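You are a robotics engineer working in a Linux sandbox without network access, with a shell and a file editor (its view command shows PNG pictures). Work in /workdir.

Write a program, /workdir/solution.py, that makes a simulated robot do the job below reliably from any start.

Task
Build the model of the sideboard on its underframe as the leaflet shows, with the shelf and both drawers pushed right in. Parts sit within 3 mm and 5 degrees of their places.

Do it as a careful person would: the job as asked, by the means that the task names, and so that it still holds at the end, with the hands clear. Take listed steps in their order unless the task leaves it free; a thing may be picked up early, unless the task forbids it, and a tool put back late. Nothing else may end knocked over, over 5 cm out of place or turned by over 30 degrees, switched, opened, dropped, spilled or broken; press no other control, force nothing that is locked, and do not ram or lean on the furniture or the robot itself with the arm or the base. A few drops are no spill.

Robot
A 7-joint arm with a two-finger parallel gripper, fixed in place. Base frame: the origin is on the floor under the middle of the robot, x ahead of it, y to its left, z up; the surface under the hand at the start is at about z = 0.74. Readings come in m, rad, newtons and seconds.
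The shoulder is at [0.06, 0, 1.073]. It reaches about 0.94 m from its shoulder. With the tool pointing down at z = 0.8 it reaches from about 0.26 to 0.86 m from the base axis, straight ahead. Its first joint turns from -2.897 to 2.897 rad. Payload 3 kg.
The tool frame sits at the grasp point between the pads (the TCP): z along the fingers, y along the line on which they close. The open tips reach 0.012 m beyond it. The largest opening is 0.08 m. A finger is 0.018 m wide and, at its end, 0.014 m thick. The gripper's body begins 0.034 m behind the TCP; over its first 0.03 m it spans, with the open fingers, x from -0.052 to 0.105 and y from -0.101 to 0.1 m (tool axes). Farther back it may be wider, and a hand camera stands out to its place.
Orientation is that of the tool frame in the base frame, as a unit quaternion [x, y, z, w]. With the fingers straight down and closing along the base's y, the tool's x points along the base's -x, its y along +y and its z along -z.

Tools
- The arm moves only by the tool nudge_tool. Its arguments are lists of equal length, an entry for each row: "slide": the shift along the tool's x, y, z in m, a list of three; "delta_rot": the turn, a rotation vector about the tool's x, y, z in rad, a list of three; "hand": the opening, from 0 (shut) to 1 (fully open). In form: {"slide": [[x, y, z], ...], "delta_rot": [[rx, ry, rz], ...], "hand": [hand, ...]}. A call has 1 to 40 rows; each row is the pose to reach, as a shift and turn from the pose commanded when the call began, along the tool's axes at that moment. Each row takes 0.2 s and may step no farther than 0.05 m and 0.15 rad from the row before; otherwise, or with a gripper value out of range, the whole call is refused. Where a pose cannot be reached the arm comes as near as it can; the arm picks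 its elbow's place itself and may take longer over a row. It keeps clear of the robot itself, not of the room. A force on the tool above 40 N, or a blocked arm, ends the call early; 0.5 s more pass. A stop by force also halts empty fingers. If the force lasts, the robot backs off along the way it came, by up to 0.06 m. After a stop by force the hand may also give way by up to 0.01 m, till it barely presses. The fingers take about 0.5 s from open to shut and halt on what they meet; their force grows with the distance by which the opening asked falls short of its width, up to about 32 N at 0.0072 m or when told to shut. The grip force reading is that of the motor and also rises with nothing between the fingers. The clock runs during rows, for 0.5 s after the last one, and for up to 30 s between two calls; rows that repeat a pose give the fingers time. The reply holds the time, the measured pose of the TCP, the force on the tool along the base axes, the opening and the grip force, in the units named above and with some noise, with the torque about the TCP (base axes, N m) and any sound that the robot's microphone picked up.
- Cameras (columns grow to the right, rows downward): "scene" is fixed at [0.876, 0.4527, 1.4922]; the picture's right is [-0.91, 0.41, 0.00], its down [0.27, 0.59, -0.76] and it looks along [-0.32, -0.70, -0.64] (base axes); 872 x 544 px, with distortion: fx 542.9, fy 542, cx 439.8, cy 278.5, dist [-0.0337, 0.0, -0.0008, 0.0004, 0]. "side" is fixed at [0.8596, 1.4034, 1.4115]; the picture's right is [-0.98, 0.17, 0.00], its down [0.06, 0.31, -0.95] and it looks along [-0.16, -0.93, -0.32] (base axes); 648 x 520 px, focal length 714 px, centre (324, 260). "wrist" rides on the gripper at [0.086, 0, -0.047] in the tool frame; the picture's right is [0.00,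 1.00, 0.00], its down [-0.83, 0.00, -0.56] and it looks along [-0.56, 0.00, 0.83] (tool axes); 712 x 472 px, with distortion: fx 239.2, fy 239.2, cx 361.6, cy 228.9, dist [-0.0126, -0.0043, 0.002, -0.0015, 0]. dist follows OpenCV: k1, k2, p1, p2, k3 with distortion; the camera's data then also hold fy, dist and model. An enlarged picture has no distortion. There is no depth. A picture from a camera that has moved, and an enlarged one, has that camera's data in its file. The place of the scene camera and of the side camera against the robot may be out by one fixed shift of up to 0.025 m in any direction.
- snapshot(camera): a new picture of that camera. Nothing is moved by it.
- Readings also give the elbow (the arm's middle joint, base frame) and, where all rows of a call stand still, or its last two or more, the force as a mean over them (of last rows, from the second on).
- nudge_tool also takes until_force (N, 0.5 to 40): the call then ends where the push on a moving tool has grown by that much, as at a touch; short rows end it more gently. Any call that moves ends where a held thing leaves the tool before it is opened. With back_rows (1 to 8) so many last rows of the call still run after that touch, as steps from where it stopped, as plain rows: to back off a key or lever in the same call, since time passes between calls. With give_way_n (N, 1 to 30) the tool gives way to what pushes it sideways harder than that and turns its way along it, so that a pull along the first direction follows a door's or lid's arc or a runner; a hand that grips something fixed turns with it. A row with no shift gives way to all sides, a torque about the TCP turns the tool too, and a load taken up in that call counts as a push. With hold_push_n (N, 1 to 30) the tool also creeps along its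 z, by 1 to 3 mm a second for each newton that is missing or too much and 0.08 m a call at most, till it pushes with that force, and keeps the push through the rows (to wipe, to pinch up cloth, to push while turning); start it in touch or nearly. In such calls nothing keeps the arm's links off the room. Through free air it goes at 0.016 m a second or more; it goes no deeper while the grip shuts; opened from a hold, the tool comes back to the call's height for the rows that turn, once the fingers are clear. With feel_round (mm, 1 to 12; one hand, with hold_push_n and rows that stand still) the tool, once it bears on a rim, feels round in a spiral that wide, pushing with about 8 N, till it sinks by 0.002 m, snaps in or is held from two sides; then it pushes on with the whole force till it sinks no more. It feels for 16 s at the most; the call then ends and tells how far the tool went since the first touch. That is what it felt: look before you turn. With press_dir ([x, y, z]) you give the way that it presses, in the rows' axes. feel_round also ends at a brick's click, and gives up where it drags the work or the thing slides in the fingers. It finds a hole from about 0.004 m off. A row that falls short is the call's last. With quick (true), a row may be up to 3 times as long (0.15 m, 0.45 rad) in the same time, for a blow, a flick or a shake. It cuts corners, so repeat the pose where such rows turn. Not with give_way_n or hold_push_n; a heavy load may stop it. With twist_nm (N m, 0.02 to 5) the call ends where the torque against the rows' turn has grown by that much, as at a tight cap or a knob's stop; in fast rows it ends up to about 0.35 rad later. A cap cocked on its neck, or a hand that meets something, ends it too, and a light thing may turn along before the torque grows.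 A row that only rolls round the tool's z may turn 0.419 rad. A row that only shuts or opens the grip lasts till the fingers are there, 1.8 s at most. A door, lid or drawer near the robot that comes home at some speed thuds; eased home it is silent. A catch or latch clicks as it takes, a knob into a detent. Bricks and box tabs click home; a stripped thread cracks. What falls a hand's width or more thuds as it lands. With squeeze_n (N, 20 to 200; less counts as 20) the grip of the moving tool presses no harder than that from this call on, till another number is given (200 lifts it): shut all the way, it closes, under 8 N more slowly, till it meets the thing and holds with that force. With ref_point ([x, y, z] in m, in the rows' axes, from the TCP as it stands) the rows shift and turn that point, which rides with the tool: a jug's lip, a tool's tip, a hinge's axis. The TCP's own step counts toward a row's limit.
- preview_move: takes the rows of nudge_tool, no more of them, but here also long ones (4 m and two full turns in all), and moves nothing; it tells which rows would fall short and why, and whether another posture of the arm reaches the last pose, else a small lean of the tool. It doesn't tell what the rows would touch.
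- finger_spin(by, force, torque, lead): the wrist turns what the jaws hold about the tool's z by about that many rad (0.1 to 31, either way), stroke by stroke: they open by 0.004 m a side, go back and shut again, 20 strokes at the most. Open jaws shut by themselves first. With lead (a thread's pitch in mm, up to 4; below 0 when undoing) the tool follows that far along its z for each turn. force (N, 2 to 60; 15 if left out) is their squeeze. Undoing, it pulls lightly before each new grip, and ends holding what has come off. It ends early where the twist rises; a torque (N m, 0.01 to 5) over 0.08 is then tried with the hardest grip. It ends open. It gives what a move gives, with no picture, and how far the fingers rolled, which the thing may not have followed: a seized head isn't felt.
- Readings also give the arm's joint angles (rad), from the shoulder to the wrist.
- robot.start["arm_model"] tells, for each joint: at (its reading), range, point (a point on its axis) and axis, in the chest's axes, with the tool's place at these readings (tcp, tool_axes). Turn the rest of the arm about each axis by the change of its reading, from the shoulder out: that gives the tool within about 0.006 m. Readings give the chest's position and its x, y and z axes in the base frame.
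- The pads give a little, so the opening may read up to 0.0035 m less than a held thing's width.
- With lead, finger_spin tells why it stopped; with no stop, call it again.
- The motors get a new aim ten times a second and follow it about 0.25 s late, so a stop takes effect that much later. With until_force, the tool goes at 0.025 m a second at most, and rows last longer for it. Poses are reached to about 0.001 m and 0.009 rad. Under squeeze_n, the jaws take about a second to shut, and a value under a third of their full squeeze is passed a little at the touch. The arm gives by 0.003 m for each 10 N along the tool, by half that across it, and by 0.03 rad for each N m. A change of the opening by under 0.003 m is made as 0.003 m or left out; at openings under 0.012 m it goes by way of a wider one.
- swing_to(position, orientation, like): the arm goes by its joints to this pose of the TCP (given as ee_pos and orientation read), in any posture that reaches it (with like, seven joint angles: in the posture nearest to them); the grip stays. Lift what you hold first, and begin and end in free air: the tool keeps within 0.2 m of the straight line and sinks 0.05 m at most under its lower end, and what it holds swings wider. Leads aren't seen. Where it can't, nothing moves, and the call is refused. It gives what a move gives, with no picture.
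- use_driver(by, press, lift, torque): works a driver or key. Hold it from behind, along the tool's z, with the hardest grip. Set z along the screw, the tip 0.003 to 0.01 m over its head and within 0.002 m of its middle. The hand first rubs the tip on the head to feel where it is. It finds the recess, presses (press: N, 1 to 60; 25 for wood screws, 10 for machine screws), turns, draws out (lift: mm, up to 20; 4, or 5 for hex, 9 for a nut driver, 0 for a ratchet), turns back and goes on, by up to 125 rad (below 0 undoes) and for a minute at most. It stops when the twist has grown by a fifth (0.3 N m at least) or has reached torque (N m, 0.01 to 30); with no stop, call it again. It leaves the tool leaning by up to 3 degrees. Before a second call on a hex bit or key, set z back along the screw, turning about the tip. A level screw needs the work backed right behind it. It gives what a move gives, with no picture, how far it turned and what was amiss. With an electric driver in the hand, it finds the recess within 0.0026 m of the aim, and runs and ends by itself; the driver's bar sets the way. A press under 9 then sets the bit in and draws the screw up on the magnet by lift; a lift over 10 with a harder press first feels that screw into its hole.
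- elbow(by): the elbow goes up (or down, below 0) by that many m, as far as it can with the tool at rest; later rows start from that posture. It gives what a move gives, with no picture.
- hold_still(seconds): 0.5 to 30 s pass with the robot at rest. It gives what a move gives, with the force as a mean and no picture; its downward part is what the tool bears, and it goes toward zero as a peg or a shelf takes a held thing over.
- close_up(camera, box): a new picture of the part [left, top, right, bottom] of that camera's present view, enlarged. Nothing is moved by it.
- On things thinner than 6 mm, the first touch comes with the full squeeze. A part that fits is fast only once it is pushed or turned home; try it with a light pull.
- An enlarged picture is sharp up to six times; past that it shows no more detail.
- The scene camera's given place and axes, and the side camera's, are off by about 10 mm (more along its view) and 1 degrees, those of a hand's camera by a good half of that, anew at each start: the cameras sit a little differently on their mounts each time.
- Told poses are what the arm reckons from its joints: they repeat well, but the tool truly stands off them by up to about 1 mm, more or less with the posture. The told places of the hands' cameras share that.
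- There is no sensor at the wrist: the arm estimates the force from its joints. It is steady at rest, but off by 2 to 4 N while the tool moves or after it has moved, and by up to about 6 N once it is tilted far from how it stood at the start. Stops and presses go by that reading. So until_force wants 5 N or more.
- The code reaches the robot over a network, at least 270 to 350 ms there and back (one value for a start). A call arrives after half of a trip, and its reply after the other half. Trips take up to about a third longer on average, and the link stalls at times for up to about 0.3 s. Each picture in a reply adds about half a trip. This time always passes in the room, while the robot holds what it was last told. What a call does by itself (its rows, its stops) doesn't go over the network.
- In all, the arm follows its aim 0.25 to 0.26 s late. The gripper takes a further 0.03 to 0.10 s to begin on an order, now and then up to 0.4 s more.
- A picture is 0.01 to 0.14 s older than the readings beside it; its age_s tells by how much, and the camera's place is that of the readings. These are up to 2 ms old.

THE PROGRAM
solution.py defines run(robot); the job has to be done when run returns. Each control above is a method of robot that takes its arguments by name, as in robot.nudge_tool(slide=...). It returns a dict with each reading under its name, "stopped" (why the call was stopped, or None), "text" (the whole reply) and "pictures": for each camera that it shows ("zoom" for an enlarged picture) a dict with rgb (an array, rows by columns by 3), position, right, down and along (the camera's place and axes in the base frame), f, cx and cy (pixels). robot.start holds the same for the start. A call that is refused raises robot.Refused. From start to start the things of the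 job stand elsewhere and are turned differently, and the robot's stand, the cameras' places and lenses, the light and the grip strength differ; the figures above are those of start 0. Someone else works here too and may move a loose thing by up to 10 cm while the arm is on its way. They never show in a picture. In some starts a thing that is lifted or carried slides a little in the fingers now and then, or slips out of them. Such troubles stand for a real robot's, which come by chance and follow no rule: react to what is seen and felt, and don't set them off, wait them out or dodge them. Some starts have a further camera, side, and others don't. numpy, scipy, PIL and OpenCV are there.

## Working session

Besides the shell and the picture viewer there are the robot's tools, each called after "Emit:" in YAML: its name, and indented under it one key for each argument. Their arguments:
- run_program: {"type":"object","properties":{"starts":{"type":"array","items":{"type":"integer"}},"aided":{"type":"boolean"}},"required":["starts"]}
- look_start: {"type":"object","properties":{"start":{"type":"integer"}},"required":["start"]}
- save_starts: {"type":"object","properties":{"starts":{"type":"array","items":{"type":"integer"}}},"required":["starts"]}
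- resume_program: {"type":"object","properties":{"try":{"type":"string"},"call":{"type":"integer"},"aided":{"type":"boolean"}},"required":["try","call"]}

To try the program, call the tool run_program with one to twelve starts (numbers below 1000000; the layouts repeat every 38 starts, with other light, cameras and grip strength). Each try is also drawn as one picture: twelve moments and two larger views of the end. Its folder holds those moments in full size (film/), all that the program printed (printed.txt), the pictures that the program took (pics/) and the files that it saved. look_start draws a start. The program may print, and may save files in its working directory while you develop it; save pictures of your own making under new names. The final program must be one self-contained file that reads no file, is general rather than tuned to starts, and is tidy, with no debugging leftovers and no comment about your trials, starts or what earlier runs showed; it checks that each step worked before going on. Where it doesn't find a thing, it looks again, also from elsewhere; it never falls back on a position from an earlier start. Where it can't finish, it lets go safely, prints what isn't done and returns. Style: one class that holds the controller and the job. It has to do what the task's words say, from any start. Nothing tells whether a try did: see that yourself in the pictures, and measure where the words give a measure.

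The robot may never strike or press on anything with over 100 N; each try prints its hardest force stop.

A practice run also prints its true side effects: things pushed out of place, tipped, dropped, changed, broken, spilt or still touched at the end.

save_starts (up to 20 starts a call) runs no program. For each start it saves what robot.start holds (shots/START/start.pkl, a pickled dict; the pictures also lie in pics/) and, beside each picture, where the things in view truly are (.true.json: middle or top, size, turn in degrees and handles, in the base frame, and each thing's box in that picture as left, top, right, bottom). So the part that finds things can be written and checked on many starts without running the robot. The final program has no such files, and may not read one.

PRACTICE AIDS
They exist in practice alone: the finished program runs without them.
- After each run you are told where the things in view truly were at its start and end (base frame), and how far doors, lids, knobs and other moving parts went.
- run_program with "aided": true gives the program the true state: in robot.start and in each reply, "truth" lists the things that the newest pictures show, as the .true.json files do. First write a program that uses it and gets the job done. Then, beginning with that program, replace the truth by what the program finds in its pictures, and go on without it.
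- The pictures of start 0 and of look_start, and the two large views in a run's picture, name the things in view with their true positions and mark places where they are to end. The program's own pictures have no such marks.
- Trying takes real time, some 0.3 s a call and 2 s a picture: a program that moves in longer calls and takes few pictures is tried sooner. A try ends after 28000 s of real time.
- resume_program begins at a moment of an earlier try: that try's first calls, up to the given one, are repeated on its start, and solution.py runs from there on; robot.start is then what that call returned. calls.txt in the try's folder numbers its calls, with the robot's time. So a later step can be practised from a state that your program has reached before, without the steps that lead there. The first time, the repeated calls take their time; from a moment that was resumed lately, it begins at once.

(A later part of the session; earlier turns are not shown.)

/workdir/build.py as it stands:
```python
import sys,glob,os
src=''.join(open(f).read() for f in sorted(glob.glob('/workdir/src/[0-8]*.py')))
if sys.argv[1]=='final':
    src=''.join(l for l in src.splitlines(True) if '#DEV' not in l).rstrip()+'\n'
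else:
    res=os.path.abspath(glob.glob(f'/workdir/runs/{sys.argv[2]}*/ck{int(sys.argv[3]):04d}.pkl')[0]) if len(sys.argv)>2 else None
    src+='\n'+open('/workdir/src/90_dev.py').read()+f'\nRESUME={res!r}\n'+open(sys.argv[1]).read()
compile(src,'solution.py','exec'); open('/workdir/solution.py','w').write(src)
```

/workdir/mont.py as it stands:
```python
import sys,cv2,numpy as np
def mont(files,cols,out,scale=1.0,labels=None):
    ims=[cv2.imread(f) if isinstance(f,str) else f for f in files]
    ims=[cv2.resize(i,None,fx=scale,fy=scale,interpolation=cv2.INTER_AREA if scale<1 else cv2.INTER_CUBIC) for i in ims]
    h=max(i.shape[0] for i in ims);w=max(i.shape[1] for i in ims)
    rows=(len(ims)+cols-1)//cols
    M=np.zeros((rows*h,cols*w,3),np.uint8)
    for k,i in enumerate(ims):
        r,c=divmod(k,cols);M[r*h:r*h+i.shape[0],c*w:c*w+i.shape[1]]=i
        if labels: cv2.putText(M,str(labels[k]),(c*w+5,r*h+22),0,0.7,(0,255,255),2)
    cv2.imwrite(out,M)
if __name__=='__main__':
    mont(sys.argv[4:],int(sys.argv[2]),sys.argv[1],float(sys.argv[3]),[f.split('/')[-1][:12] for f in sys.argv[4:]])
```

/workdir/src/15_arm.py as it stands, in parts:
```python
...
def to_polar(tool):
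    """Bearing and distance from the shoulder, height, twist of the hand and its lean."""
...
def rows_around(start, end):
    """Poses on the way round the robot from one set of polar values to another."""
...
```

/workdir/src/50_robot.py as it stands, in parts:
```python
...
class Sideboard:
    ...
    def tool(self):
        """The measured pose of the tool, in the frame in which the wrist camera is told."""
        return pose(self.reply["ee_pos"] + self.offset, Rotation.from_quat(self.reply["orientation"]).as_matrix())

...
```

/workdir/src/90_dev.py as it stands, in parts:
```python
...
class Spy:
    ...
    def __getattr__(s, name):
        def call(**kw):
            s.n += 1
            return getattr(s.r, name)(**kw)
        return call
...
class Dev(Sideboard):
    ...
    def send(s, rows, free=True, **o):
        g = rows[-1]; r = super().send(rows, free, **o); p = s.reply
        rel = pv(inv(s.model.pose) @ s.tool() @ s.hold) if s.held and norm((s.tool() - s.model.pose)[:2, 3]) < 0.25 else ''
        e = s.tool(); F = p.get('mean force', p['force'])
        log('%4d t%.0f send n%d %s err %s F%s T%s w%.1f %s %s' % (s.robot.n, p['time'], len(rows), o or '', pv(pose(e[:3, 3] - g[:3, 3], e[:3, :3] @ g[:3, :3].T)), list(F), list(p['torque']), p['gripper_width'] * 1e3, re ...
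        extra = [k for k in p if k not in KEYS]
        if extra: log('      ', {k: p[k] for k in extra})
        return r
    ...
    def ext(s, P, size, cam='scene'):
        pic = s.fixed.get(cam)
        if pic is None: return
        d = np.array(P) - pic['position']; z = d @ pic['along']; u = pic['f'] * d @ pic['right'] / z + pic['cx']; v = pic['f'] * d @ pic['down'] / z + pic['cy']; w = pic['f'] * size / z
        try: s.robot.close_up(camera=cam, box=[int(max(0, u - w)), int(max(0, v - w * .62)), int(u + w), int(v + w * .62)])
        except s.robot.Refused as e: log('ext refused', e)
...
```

Emit:
run_program:
  starts: [0,1,2,6]

```text
start 0: the program ran to its end; ended at 218 s after 80 calls; force stops 0; side effects: none; picture: runs/011_start0/film.png
truly, at the start (base frame, m): model underframe middle [0.464, -0.271, 0.762], turned 49.0 degrees; bottom board middle [0.548, -0.023, 0.746], turned -136.0 degrees; top board middle [0.483, 0.018, 0.746], turned -137.0 degrees; bottom board middle [0.23, -0.359, 0.746], turned 48.0 degrees; top board middle [0.189, -0.275, 0.746], turned -132.0 degrees; upright middle [0.835, -0.076, 0.801], turned 156.0 degrees; upright middle [0.867, -0.09, 0.801], turned 156.0 degrees; grooved upright middle [0.771, -0.048, 0.801], turned 156.0 degrees; grooved upright middle [0.803, -0.062, 0.801], turned 156.0 degrees; upright middle [0.899, -0.105, 0.801], turned 156.0 degrees; wide back panel middle [0.269, -0.612, 0.795], turned -157.0 degrees; narrow back panel middle [0.282, -0.644, 0.795], turned -157.0 degrees; narrow back panel middle [0.296, -0.676, 0.795], turned -157.0 degrees; wide back panel middle [0.31, -0.708, 0.795], turned -157.0 degrees; striped model door middle [0.241, -0.547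, 0.795], turned -157.0 degrees; striped model door middle [0.255, -0.58, 0.795], turned -157.0 degrees
truly, at the end (base frame, m): model underframe middle [0.464, -0.272, 0.762], turned 49.0 degrees; bottom board middle [0.447, -0.257, 0.781], turned -131.0 degrees; top board middle [0.482, 0.018, 0.746], turned -137.0 degrees; bottom board middle [0.481, -0.286, 0.781], turned 49.0 degrees; top board middle [0.189, -0.275, 0.746], turned -133.0 degrees; upright middle [0.835, -0.076, 0.801], turned 156.0 degrees; upright middle [0.867, -0.09, 0.801], turned 156.0 degrees; grooved upright middle [0.771, -0.048, 0.801], turned 156.0 degrees; grooved upright middle [0.803, -0.062, 0.801], turned 156.0 degrees; upright middle [0.899, -0.105, 0.801], turned 156.0 degrees; wide back panel middle [0.269, -0.612, 0.795], turned -157.0 degrees; narrow back panel middle [0.282, -0.644, 0.795], turned -157.0 degrees; narrow back panel middle [0.296, -0.676, 0.795], turned -157.0 degrees; wide back panel middle [0.31, -0.708, 0.795], turned -157.0 degrees; striped model door middle [0.241, -0.547, 0.795], turned -157.0 degrees; striped model door middle [0.255, -0.58, 0.795], turned -157.0 degrees

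start 1: the program ran to its end; ended at 115 s after 47 calls; force stops 0; side effects: none; picture: runs/011_start1/film.png
truly, at the start (base frame, m): model underframe middle [0.552, -0.007, 0.762], turned -87.0 degrees; bottom board middle [0.41, 0.226, 0.746], turned -92.0 degrees; top board middle [0.34, 0.195, 0.746], turned -90.0 degrees; bottom board middle [0.42, -0.233, 0.746], turned 86.0 degrees; top board middle [0.315, -0.184, 0.745], turned 83.0 degrees; upright middle [0.555, 0.395, 0.801], turned 174.0 degrees; upright middle [0.59, 0.391, 0.801], turned 174.0 degrees; grooved upright middle [0.485, 0.402, 0.801], turned 174.0 degrees; grooved upright middle [0.52, 0.398, 0.801], turned 174.0 degrees; upright middle [0.625, 0.388, 0.801], turned 174.0 degrees; wide back panel middle [0.603, -0.383, 0.795], turned -101.0 degrees; narrow back panel middle [0.637, -0.389, 0.795], turned -101.0 degrees; narrow back panel middle [0.672, -0.396, 0.795], turned -101.0 degrees; wide back panel middle [0.706, -0.403, 0.795], turned -101.0 degrees; striped model door middle [0.534, -0.37, 0.795], turned -101.0 degrees; striped model door middle [0.568, -0.376, 0.795], turned -101.0 degrees
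truly, at the end (base frame, m): model underframe middle [0.552, -0.007, 0.762], turned -87.0 degrees; bottom board middle [0.53, -0.008, 0.781], turned -87.0 degrees; top board middle [0.34, 0.195, 0.746], turned -90.0 degrees; bottom board middle [0.575, -0.005, 0.781], turned 93.0 degrees; top board middle [0.315, -0.184, 0.745], turned 83.0 degrees; upright middle [0.555, 0.395, 0.801], turned 174.0 degrees; upright middle [0.59, 0.391, 0.801], turned 174.0 degrees; grooved upright middle [0.485, 0.402, 0.801], turned 174.0 degrees; grooved upright middle [0.52, 0.398, 0.801], turned 174.0 degrees; upright middle [0.625, 0.388, 0.801], turned 174.0 degrees; wide back panel middle [0.603, -0.383, 0.795], turned -101.0 degrees; narrow back panel middle [0.637, -0.389, 0.795], turned -101.0 degrees; narrow back panel middle [0.672, -0.396, 0.795], turned -101.0 degrees; wide back panel middle [0.706, -0.403, 0.795], turned -101.0 degrees; striped model door middle [0.534, -0.37, 0.795], turned -101.0 degrees; striped model door middle [0.568, -0.376, 0.795], turned -101.0 degrees

start 2: the program ran to its end; ended at 122 s after 50 calls; force stops 0; side effects: none; picture: runs/011_start2/film.png
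truly, at the start (base frame, m): model underframe middle [0.648, 0.061, 0.762], turned -114.0 degrees; bottom board middle [0.472, 0.245, 0.745], turned 85.0 degrees; top board middle [0.376, 0.231, 0.746], turned -94.0 degrees; bottom board middle [0.459, -0.133, 0.746], turned 92.0 degrees; top board middle [0.376, -0.153, 0.746], turned -87.0 degrees; upright middle [0.688, 0.419, 0.801], turned 179.0 degrees; upright middle [0.723, 0.418, 0.801], turned 179.0 degrees; grooved upright middle [0.618, 0.421, 0.801], turned 179.0 degrees; grooved upright middle [0.653, 0.42, 0.801], turned 179.0 degrees; upright middle [0.758, 0.418, 0.801], turned 179.0 degrees; wide back panel middle [0.721, -0.312, 0.795], turned -98.0 degrees; narrow back panel middle [0.756, -0.318, 0.795], turned -98.0 degrees; narrow back panel middle [0.79, -0.323, 0.795], turned -98.0 degrees; wide back panel middle [0.825, -0.328, 0.795], turned -98.0 degrees; striped model door middle [0.652, -0.302, 0.795], turned -98.0 degrees; striped model door middle [0.687, -0.307, 0.795], turned -98.0 degrees
truly, at the end (base frame, m): model underframe middle [0.648, 0.061, 0.762], turned -114.0 degrees; bottom board middle [0.628, 0.07, 0.781], turned -114.0 degrees; top board middle [0.376, 0.231, 0.746], turned -94.0 degrees; bottom board middle [0.669, 0.052, 0.781], turned 66.0 degrees; top board middle [0.376, -0.153, 0.746], turned -87.0 degrees; upright middle [0.688, 0.419, 0.801], turned 179.0 degrees; upright middle [0.723, 0.418, 0.801], turned 179.0 degrees; grooved upright middle [0.618, 0.421, 0.801], turned 179.0 degrees; grooved upright middle [0.653, 0.42, 0.801], turned 179.0 degrees; upright middle [0.758, 0.418, 0.801], turned 179.0 degrees; wide back panel middle [0.721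, -0.312, 0.795], turned -98.0 degrees; narrow back panel middle [0.756, -0.318, 0.795], turned -98.0 degrees; narrow back panel middle [0.79, -0.323, 0.795], turned -98.0 degrees; wide back panel middle [0.825, -0.328, 0.795], turned -98.0 degrees; striped model door middle [0.652, -0.302, 0.795], turned -98.0 degrees; striped model door middle [0.687, -0.307, 0.795], turned -98.0 degrees

start 6: the program ran to its end; ended at 121 s after 48 calls; force stops 0; side effects: none; picture: runs/011_start6/film.png
truly, at the start (base frame, m): model underframe middle [0.435, -0.483, 0.762], turned 66.0 degrees; bottom board middle [0.456, -0.206, 0.746], turned -140.0 degrees; top board middle [0.368, -0.159, 0.746], turned -138.0 degrees; bottom board middle [0.144, -0.518, 0.746], turned 45.0 degrees; top board middle [0.108, -0.44, 0.746], turned -129.0 degrees; upright middle [0.733, -0.238, 0.801], turned 122.0 degrees; upright middle [0.751, -0.268, 0.801], turned 122.0 degrees; grooved upright middle [0.696, -0.179, 0.801], turned 122.0 degrees; grooved upright middle [0.714, -0.208, 0.801], turned 122.0 degrees; upright middle [0.77, -0.298, 0.801], turned 122.0 degrees; wide back panel middle [0.129, -0.77, 0.795], turned -151.0 degrees; narrow back panel middle [0.146, -0.801, 0.795], turned -151.0 degrees; narrow back panel middle [0.163, -0.832, 0.795], turned -151.0 degrees; wide back panel middle [0.18, -0.862, 0.795], turned -151.0 degrees; striped model door middle [0.096, -0.709, 0.795], turned -151.0 degrees; striped model door middle [0.112, -0.74, 0.795], turned -151.0 degrees
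truly, at the end (base frame, m): model underframe middle [0.436, -0.483, 0.762], turned 65.0 degrees; bottom board middle [0.415, -0.474, 0.781], turned -115.0 degrees; top board middle [0.368, -0.159, 0.746], turned -138.0 degrees; bottom board middle [0.456, -0.493, 0.781], turned 65.0 degrees; top board middle [0.108, -0.44, 0.746], turned -129.0 degrees; upright middle [0.733, -0.238, 0.801], turned 122.0 degrees; upright middle [0.751, -0.268, 0.801], turned 122.0 degrees; grooved upright middle [0.696, -0.179, 0.801], turned 122.0 degrees; grooved upright middle [0.714, -0.208, 0.801], turned 122.0 degrees; upright middle [0.77, -0.298, 0.801], turned 122.0 degrees; wide back panel middle [0.129, -0.77, 0.795], turned -151.0 degrees; narrow back panel middle [0.146, -0.801, 0.795], turned -151.0 degrees; narrow back panel middle [0.163, -0.832, 0.795], turned -151.0 degrees; wide back panel middle [0.18, -0.862, 0.795], turned -151.0 degrees; striped model door middle [0.096, -0.709, 0.795], turned -151.0 degrees; striped model door middle [0.112, -0.74, 0.795], turned -151.0 degrees
```

```bash
cd /workdir; python3 mont.py v/a.png 2 1 runs/011_start0/pics/*zoom.png; sed -n '/CK.*surv/,$p' runs/011_start1/log.txt; grep -A0 "^yaw" runs/011_start0/log.txt; ls runs/011_start1/*.jpg
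```

```text
CK 18 surveyed real 103
  19 t68 send n18  err [0.21 1.55 -0.39 | 3.0 0.4 0.6] F[-0.4, -0.2, -0.5] T[-0.03, -0.18, 0.31] w52.0  
  20 look f239 off [-0.33 -0.01 0.14 | -0.4 1.4 -0.5]
     measure bottom board+ sup 0.92 n526 d [0.79 0.53 -0.37 | -0.3 1.1 -0.2] doubt [0.08 0.04 0.13 1.97 1.   0.46]
  21 t70 send n4  err [0.13 0.17 0.10 | 1.9 0.2 -2.0] F[0.8, -0.6, 0.4] T[0.07, 0.15, 0.18] w52.0  
  22 t72 send n5 {'until_force': 9} err [0.03 -0.23 -0.23 | 1.9 0.2 0.8] F[1.1, 0.0, 1.5] T[-0.07, 0.11, 0.17] w52.0  
  23 t73 send n1  err [0.03 -0.22 -0.41 | 1.8 0.2 -2.1] F[0.55, 0.22, 1.4] T[-0.05, -0.12, 0.19] w44.1  
  24 t75 send n5  err [0.13 -0.02 0.29 | 1.8 0.2 -2.1] F[-0.1, -0.1, -4.2] T[0.08, -0.01, -0.17] w44.1  
  25 t78 send n13  err [0.19 0.58 -0.50 | -0.4 -0.2 0.3] F[0.3, 0.6, -1.0] T[-0.25, 0.04, 0.12] w44.1 [-40.56 -17.28 75.49 | 0.2 -0.4 0.3] 
  26 look f239 off [-0.17 0.12 -0.00 | 0.3 -0.1 -2.8]
     hold sup 0.63 n437 d(tool) [0.25 0.42 -0.35 | 1.6 -4.2 1.9] doubt [0.03 0.06 0.04 3.77 0.66 0.53]
     measure underframe+ sup 0.53 n13 d [1.46 0.97 0.01 | 0.0 0.1 3.5] doubt [ 0.72  3.63  0.3   2.    2.   30.68]
  27 t81 send n5  err [-0.35 0.07 -0.40 | 1.0 1.3 -0.3] F[-0.1, 0.1, -1.2] T[0.0, 0.07, 0.1] w44.1 [-0.12 22.15 47.60 | -1.3 1.0 -0.3] 
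  28 t83 send n7 {'until_force': 6} err [0.05 0.07 0.10 | 1.0 1.3 -0.3] F[-0.2, 0.1, -0.4] T[-0.12, -0.09, 0.13] w44.1 [-0.09 22.53 36.60 | -1.3 1.0 -0.3] 
  29 look f239 off [-0.17 -0.23 0.10 | 0.0 1.3 -3.1]
     hold sup 0.64 n441 d(tool) [-0.00 -0.02 -0.01 | 0.8 -1.3 -0.2] doubt [0.03 0.05 0.04 3.76 0.66 0.52]
  30 t85 send n1  err [0.04 0.07 0.19 | 0.9 1.2 -0.2] F[-0.16, 0.05, 0.43] T[-0.12, -0.09, 0.13] w52.0 [-0.03 22.51 36.71 | -2.1 -0.3 -0.1] 
  31 t87 send n5  err [-0.46 0.07 0.79 | 0.9 1.2 -0.2] F[0.2, 1.3, -2.0] T[-0.3, -0.03, 0.0] w52.0  
  32 look f239 off [0.00 0.03 0.44 | 0.0 1.7 -3.0]
     measure underframe+ sup 0.88 n788 d [-0.01 -0.09 0.39 | 0.9 -0.8 2.7] doubt [0.09 0.07 0.1  1.65 0.86 0.39]
     measure bottom board sup 0.91 n552 d [0.06 0.07 0.07 | 8.5 1.2 0.4] doubt [0.07 0.07 0.17 7.67 1.38 0.49]
CK 32 b1 real 160
  34 t94 send n25  err [-0.51 -0.44 0.37 | -2.5 1.9 2.6] F[0.6, 0.1, 2.0] T[-0.13, 0.02, 0.19] w52.0  
  35 look f239 off [-0.06 0.23 -0.12 | 0.8 -1.4 -0.7]
     measure bottom board+ sup 0.92 n539 d [0.38 0.60 -0.05 | 0.2 1.6 -0.9] doubt [0.08 0.04 0.13 1.96 1.03 0.47]
  36 t96 send n4  err [0.62 -0.37 0.23 | -0.9 1.7 0.6] F[1.1, 0.0, 0.0] T[-0.1, 0.04, 0.07] w52.0  
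  37 t98 send n4 {'until_force': 9} err [-0.38 -0.47 0.42 | -0.9 1.7 3.5] F[0.9, 0.2, 0.9] T[0.02, 0.04, 0.24] w52.0  
  38 t100 send n1  err [-0.26 -0.55 0.29 | -0.9 1.6 3.3] F[0.58, 0.31, 1.06] T[0.0, -0.05, 0.3] w43.7  
  39 t102 send n5  err [-0.26 -0.15 0.89 | -0.9 -1.2 0.4] F[-0.3, -0.9, -1.6] T[-0.05, -0.26, -0.26] w43.7  
  40 t106 send n17  err [-0.60 -0.16 -0.42 | 1.8 -0.7 -1.0] F[0.7, -1.2, -0.2] T[0.17, 0.03, 0.24] w43.7 [40.10 16.91 75.59 | 2.8 -1.2 3140.6] 
  41 look f239 off [0.26 0.15 -0.01 | 0.6 -0.7 -1.7]
     hold sup 0.71 n484 d(tool) [-0.13 0.41 0.76 | 3.5 -0.8 4.6] doubt [0.03 0.06 0.05 3.81 0.51 0.47]
     measure underframe+ sup 0.93 n12 d [1.48 -0.12 0.00 | -0.0 0.0 0.8] doubt [0.25 0.3  0.3  2.   2.   2.36]
  42 t108 send n5  err [0.37 0.11 0.87 | -1.6 0.0 2.9] F[1.3, -0.5, -0.4] T[0.05, 0.07, 0.18] w43.7 [-0.07 -22.10 48.87 | 2.5 -0.2 -3138.7] 
  43 t110 send n5 {'until_force': 6} err [0.17 -0.79 2.57 | -4.3 -2.9 1.5] F[0.2, -0.8, 3.9] T[-0.2, 0.11, 0.19] w43.7 [0.87 -22.30 44.07 | 7.0 4.1 -3140.0] 
  44 look f239 off [-0.14 0.27 -0.02 | 1.2 -2.1 -2.8]
     hold sup 0.70 n489 d(tool) [-0.04 0.03 0.01 | 1.3 0.6 -0.1] doubt [0.03 0.06 0.05 3.71 0.53 0.49]
  45 t112 send n1  err [0.36 -0.75 2.63 | -1.2 -5.5 1.5] F[1.33, 0.56, 0.43] T[-0.11, 0.11, 0.26] w51.7 [0.81 -22.06 44.25 | 3.6 10.7 -3140.0] 
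  46 t114 send n5  err [0.06 -0.15 -0.07 | 2.8 1.7 -0.0] F[0.6, 0.9, 0.0] T[-0.33, -0.02, 0.3] w51.7  
  47 look f239 off [0.07 -0.18 -0.00 | -0.1 -2.4 -2.7]
     measure underframe+ sup 0.92 n973 d [0.01 0.10 0.52 | 0.9 -1.2 1.8] doubt [0.07 0.07 0.08 1.67 0.73 0.4 ]
     measure bottom board sup 0.95 n540 d [0.44 0.24 -0.94 | 3.9 -5.3 -0.4] doubt [0.09 0.07 0.19 7.69 1.48 0.52]
CK 47 b2 real 198
END real 198
yaw -2.3128196531044125 hold [0.00 0.00 14.00 | 3141.6 -0.0 0.0]
--
yaw 0.754414498315418 hold [0.00 0.00 14.00 | 0.0 3141.6 0.0]
runs/011_start1/fit0020.jpg
runs/011_start1/fit0026.jpg
runs/011_start1/fit0029.jpg
runs/011_start1/fit0032.jpg
runs/011_start1/fit0035.jpg
runs/011_start1/fit0041.jpg
runs/011_start1/fit0044.jpg
runs/011_start1/fit0047.jpg[ WARN:0@0.016] global loadsave.cpp:275 findDecoder imread_('runs/011_start0/pics/*zoom.png'): can't open/read file: check file path/integrity
Traceback (most recent call last):
  File "/workdir/mont.py", line 13, in <module>
    mont(sys.argv[4:],int(sys.argv[2]),sys.argv[1],float(sys.argv[3]),[f.split('/')[-1][:12] for f in sys.argv[4:]])
    ~~~~^^^^^^^^^^^^^^^^^^^^^^^^^^^^^^^^^^^^^^^^^^^^^^^^^^^^^^^^^^^^^^^^^^^^^^^^^^^^^^^^^^^^^^^^^^^^^^^^^^^^^^^^^^^^
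  File "/workdir/mont.py", line 4, in mont
    ims=[cv2.resize(i,None,fx=scale,fy=scale,interpolation=cv2.INTER_AREA if scale<1 else cv2.INTER_CUBIC) for i in ims]
         ~~~~~~~~~~^^^^^^^^^^^^^^^^^^^^^^^^^^^^^^^^^^^^^^^^^^^^^^^^^^^^^^^^^^^^^^^^^^^^^^^^^^^^^^^^^^^^^^^
cv2.error: OpenCV(4.12.0) /io/opencv/modules/imgproc/src/resize.cpp:4208: error: (-215:Assertion failed) !ssize.empty() in function 'resize'
```

View /workdir/v/a.png

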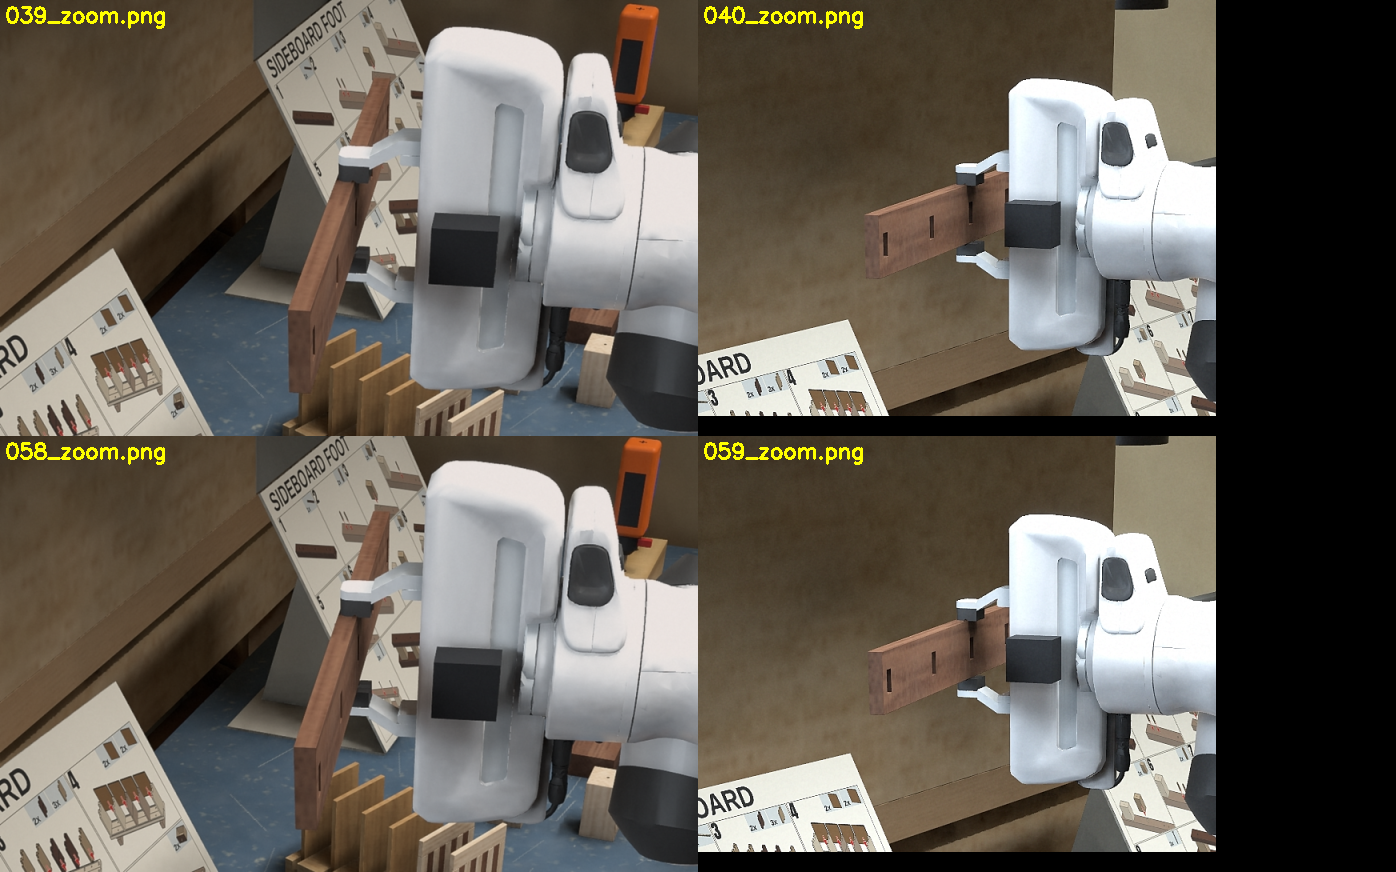

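```bash
cd /workdir; grep -n -B6 -A3 "ext ref" runs/011_start0/log.txt | cut -c1-200; ls runs/011_start0/pics runs/011_start0/film| tr '\n' ' '; python3 mont.py v/b.png 2 1 runs/011_start1/fit00{26,32,41,47}.jpg
```

```text
24-  24 t83 send n1  err [0.13 -0.06 -0.63 | 3.1 -1.4 2.6] F[2.32, -0.26, 2.68] T[-0.01, 0.2, -0.03] w44.2  
25-  25 t85 send n5  err [0.13 0.04 -0.13 | 3.1 -1.4 2.6] F[1.8, -0.5, 0.4] T[-0.11, 0.08, -0.25] w44.2  
26-take True
27-yaw -2.3128196531044125 hold [0.00 0.00 14.00 | 3141.6 -0.0 0.0]
28-  26 t94 send n38  err [0.51 0.14 -0.27 | -0.9 4.4 3.2] F[1.47, -0.7, 0.92] T[0.11, 0.28, -0.02] w44.2  
29-  27 t100 send n17  err [0.70 -0.14 -0.47 | -2.0 2.3 -1.4] F[1.28, 2.34, -0.84] T[-0.14, 0.06, -0.23] w44.2  
30:ext refused 725 is not a number from 0 to 648
31-  29 t105 send n15  err [-0.59 -0.26 -0.07 | -1.9 0.5 -1.2] F[2.7, 0.9, 0.6] T[-0.22, 0.38, -0.04] w44.2  
32-  30 t116 send n37  err [-0.66 -0.07 -0.28 | -0.3 -3.1 -1.7] F[2.8, -1.1, 0.4] T[0.05, 0.22, -0.03] w44.2  
33-  31 t118 send n8  err [1.04 0.03 0.32 | -0.3 -3.1 -1.7] F[1.0, 0.5, 0.4] T[-0.04, 0.06, 0.05] w44.2  
--
40-  37 t131 send n1  err [0.86 -0.26 -0.22 | -2.0 -1.4 -2.9] F[2.46, 0.58, 1.86] T[-0.07, 0.15, -0.01] w44.2  
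41-  38 t133 send n5  err [0.16 0.04 -0.32 | -2.0 -1.4 -2.9] F[0.7, 1.1, 2.0] T[-0.17, 0.11, -0.09] w44.2  
42-take True
43-yaw 0.754414498315418 hold [0.00 0.00 14.00 | 0.0 3141.6 0.0]
44-  39 t140 send n29  err [0.86 -0.16 1.03 | -0.5 -1.9 -7.5] F[1.53, -0.59, 0.7] T[0.16, 0.17, -0.08] w44.2  
45-  40 t146 send n17  err [0.85 0.16 -0.47 | 1.4 4.3 -1.5] F[0.08, 1.42, -0.64] T[-0.19, 0.0, -0.37] w44.2  
46:ext refused 725 is not a number from 0 to 648
47-  42 t150 send n15  err [0.06 0.04 -0.57 | 4.9 2.8 -1.2] F[2.1, 0.1, 0.8] T[-0.12, 0.23, -0.04] w44.2  
48-  43 t157 send n28  err [-0.18 -0.18 -0.42 | -0.9 1.1 -2.7] F[2.9, -0.5, 1.9] T[0.1, 0.32, -0.14] w44.2  
49-  44 t159 send n8  err [-0.58 0.02 0.58 | 0.9 1.9 -2.7] F[0.4, -1.6, -0.2] T[0.05, 0.0, 0.02] w44.2  
runs/011_start0/film: 00_0s.png 01_13s.png 02_25s.png 03_38s.png 04_83s.png 05_100s.png 06_116s.png 07_133s.png 08_157s.png 09_176s.png 10_197s.png 11_218s.png  runs/011_start0/pics: 000_scene.json 000_scene.png 000_side.json 000_side.png 000_wrist.json 000_wrist.png 003_wrist.json 003_wrist.png 006_wrist.json 006_wrist.png 010_wrist.json 010_wrist.png 013_wrist.json 013_wrist.png 017_wrist.json 017_wrist.png 020_wrist.json 020_wrist.png 023_wrist.json 023_wrist.png 025_wrist.json 025_wrist.png 028_wrist.json 028_wrist.png 045_wrist.json 045_wrist.png 061_wrist.json 061_wrist.png 068_wrist.json 068_wrist.png 072_wrist.json 072_wrist.png 076_wrist.json 076_wrist.png 078_wrist.json 078_wrist.png 085_wrist.json 085_wrist.png 095_wrist.json 095_wrist.png 098_wrist.json 098_wrist.png 
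```

View /workdir/v/b.png

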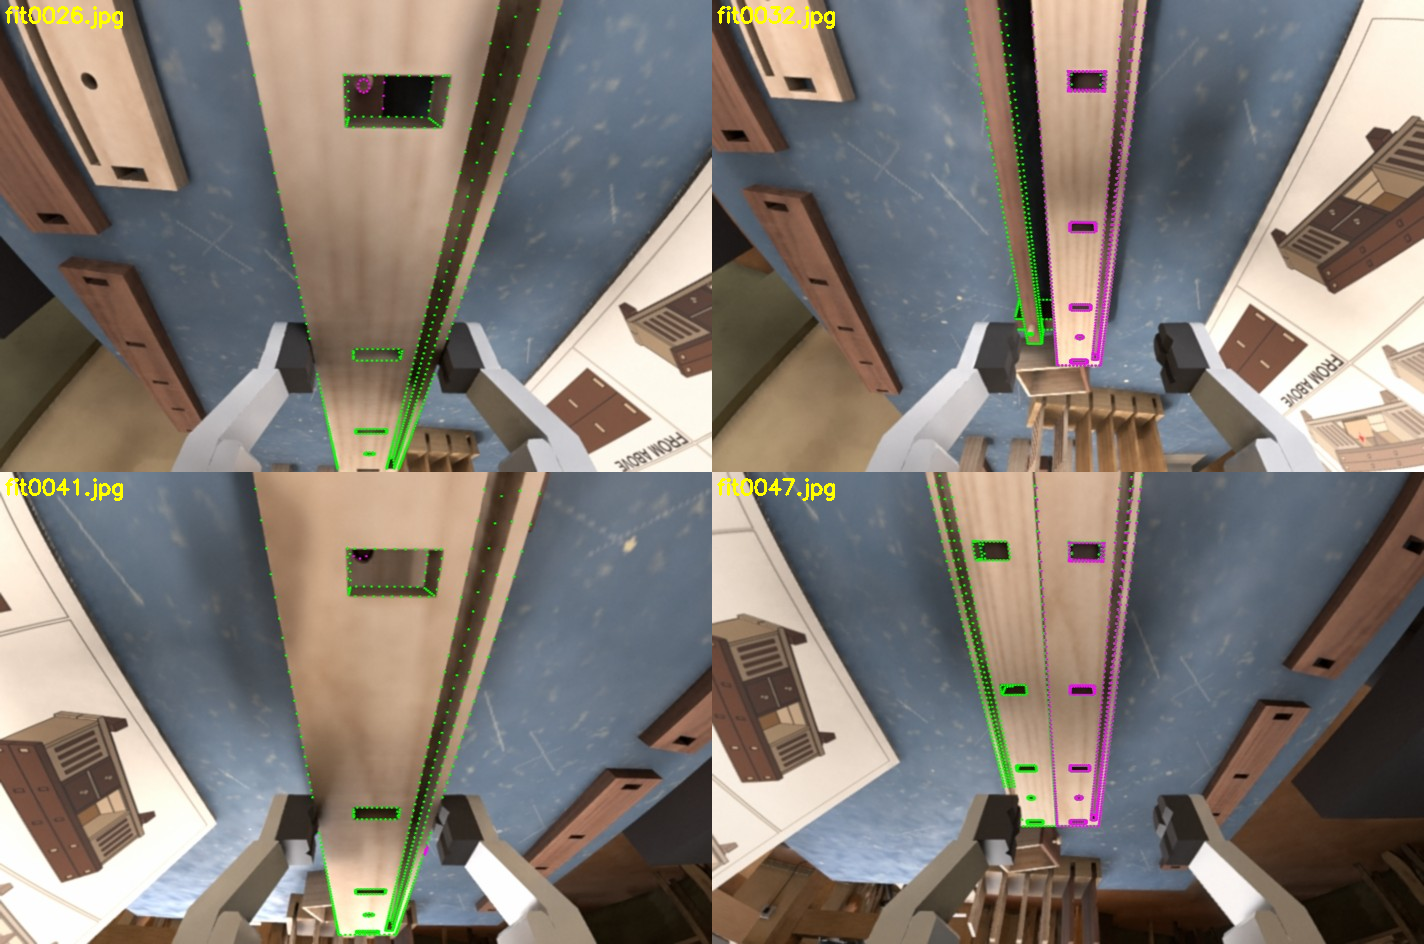

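```bash
cd /workdir; python3 mont.py v/a.png 2 0.7 runs/011_start0/film/05_100s.png start0/pics/000_side.png; python3 - <<'E'
p='/workdir/src/90_dev.py'; s=open(p).read()
s=s.replace("try: s.robot.close_up(camera=cam, box=[int(max(0, u - w)), int(max(0, v - w * .62)), int(u + w), int(v + w * .62)])","try: s.robot.close_up(camera=cam, box=[int(max(0, u - w)), int(max(0, v - w * .62)), int(min(u + w, 2 * pic['cx'] - 20)), int(min(v + w * .62, 2 * pic['cy'] - 20))])")
open(p,'w').write(s)
E
sed -n 24,30p runs/011_start0/calls.txt | cut -c1-150
```

```text
24 82.9 s nudge_tool
25 84.8 s nudge_tool
26 93.9 s nudge_tool
27 100.3 s nudge_tool
28 104.6 s nudge_tool
29 115.8 s nudge_tool
30 118.3 s nudge_tool
```

View /workdir/v/a.png

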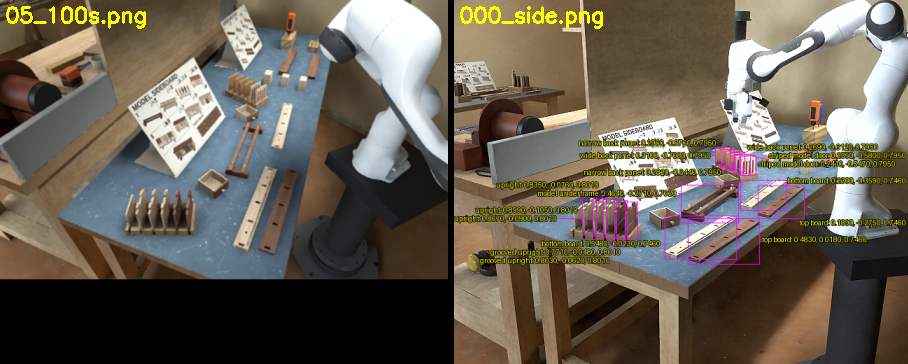

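```bash
cd /workdir; python3 - <<'E'
p='/workdir/src/90_dev.py'; s=open(p).read()
s=s.replace("""            s.n += 1
            return getattr(s.r, name)(**kw)""","""            r = getattr(s.r, name)(**kw); s.n += 1
            return r""")
open(p,'w').write(s)
E
cat > x/e2.py <<'E'
def main(s):
    s.reply=s.robot.start; s.aim=s.tool(); s.opening=0
    s.send(rows_around(to_polar(s.aim),np.array([0.75,0.68,1.15,np.pi/2,0.3,-1.6])))
    s.ext(s.aim[:3,3],0.2,'side'); s.ext(s.aim[:3,3],0.25)
E
python3 build.py x/e2.py 011_start0 $(ls runs/011_start0/ck*|head -1|tr -dc 0-9|tail -c4)
```

```text
(no output)
```

Emit:
resume_program:
  try: "011_start0"
  call: 27

```text
start 0: the program ran to its end; ended at 104 s after 3 calls; force stops 0; side effects: model top is still touched; picture: runs/012_start0/film.png
truly, at the start (base frame, m): model underframe middle [0.464, -0.271, 0.762], turned 49.0 degrees; bottom board middle [0.548, -0.023, 0.746], turned -136.0 degrees; top board middle [0.483, 0.018, 0.746], turned -137.0 degrees; bottom board middle [0.23, -0.359, 0.746], turned 48.0 degrees; top board middle [0.189, -0.275, 0.746], turned -132.0 degrees; upright middle [0.835, -0.076, 0.801], turned 156.0 degrees; upright middle [0.867, -0.09, 0.801], turned 156.0 degrees; grooved upright middle [0.771, -0.048, 0.801], turned 156.0 degrees; grooved upright middle [0.803, -0.062, 0.801], turned 156.0 degrees; upright middle [0.899, -0.105, 0.801], turned 156.0 degrees; wide back panel middle [0.269, -0.612, 0.795], turned -157.0 degrees; narrow back panel middle [0.282, -0.644, 0.795], turned -157.0 degrees; narrow back panel middle [0.296, -0.676, 0.795], turned -157.0 degrees; wide back panel middle [0.31, -0.708, 0.795], turned -157.0 degrees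; striped model door middle [0.241, -0.547, 0.795], turned -157.0 degrees; striped model door middle [0.255, -0.58, 0.795], turned -157.0 degrees
truly, at the end (base frame, m): model underframe middle [0.464, -0.271, 0.762], turned 49.0 degrees; bottom board middle [0.548, -0.023, 0.746], turned -136.0 degrees; top board middle [0.483, 0.018, 0.746], turned -137.0 degrees; bottom board middle [0.23, -0.359, 0.746], turned 48.0 degrees; top board middle [0.523, 0.498, 1.164], turned -34.0 degrees; upright middle [0.835, -0.076, 0.801], turned 156.0 degrees; upright middle [0.867, -0.09, 0.801], turned 156.0 degrees; grooved upright middle [0.771, -0.048, 0.801], turned 156.0 degrees; grooved upright middle [0.803, -0.062, 0.801], turned 156.0 degrees; upright middle [0.899, -0.105, 0.801], turned 156.0 degrees; wide back panel middle [0.269, -0.612, 0.795], turned -157.0 degrees; narrow back panel middle [0.282, -0.644, 0.795], turned -157.0 degrees; narrow back panel middle [0.296, -0.676, 0.795], turned -157.0 degrees; wide back panel middle [0.31, -0.708, 0.795], turned -157.0 degrees; striped model door middle [0.241, -0.547, 0.795], turned -157.0 degrees; striped model door middle [0.255, -0.58, 0.795], turned -157.0 degrees
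```

```bash
cd /workdir; python3 mont.py v/a.png 2 1 runs/012_start0/pics/*zoom.png
```

```text
(no output)
```

View /workdir/v/a.png

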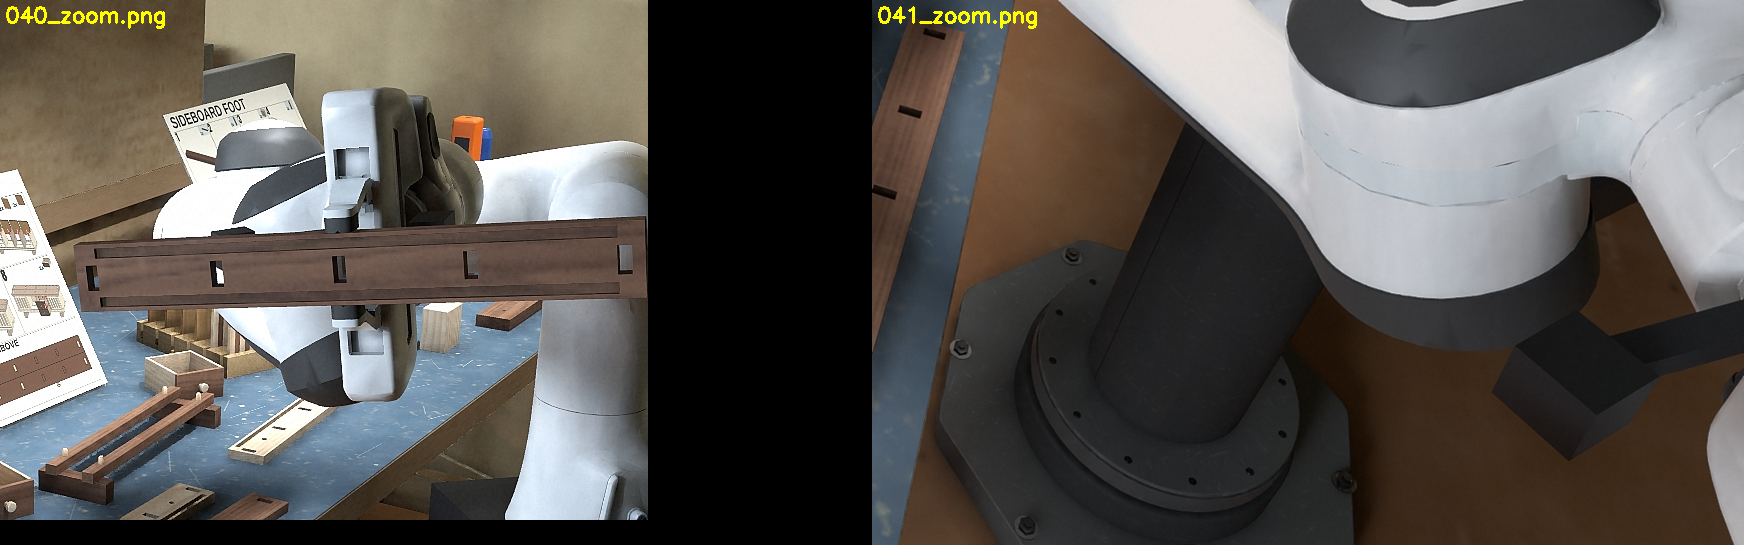

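```bash
cd /workdir; cat > x/e2.py <<'E'
def main(s):
    s.reply=s.robot.start; s.aim=s.tool(); s.opening=0
    s.send(rows_around(to_polar(s.aim),np.array([0.75,0.68,1.15,np.pi/2,0.3,-1.6])))
    s.ext(s.aim[:3,3]+[0.125,-0.08,0],0.05,'side'); s.ext(s.aim[:3,3],0.05,'side')
E
python3 -c "
import cv2
i=cv2.imread('runs/012_start0/pics/040_zoom.png')
cv2.imwrite('v/a.png',cv2.resize((((i[205:320,420:648]/255.)**0.6)*255).astype('uint8'),None,fx=6,fy=6,interpolation=cv2.INTER_CUBIC))"
```

```text
(no output)
```

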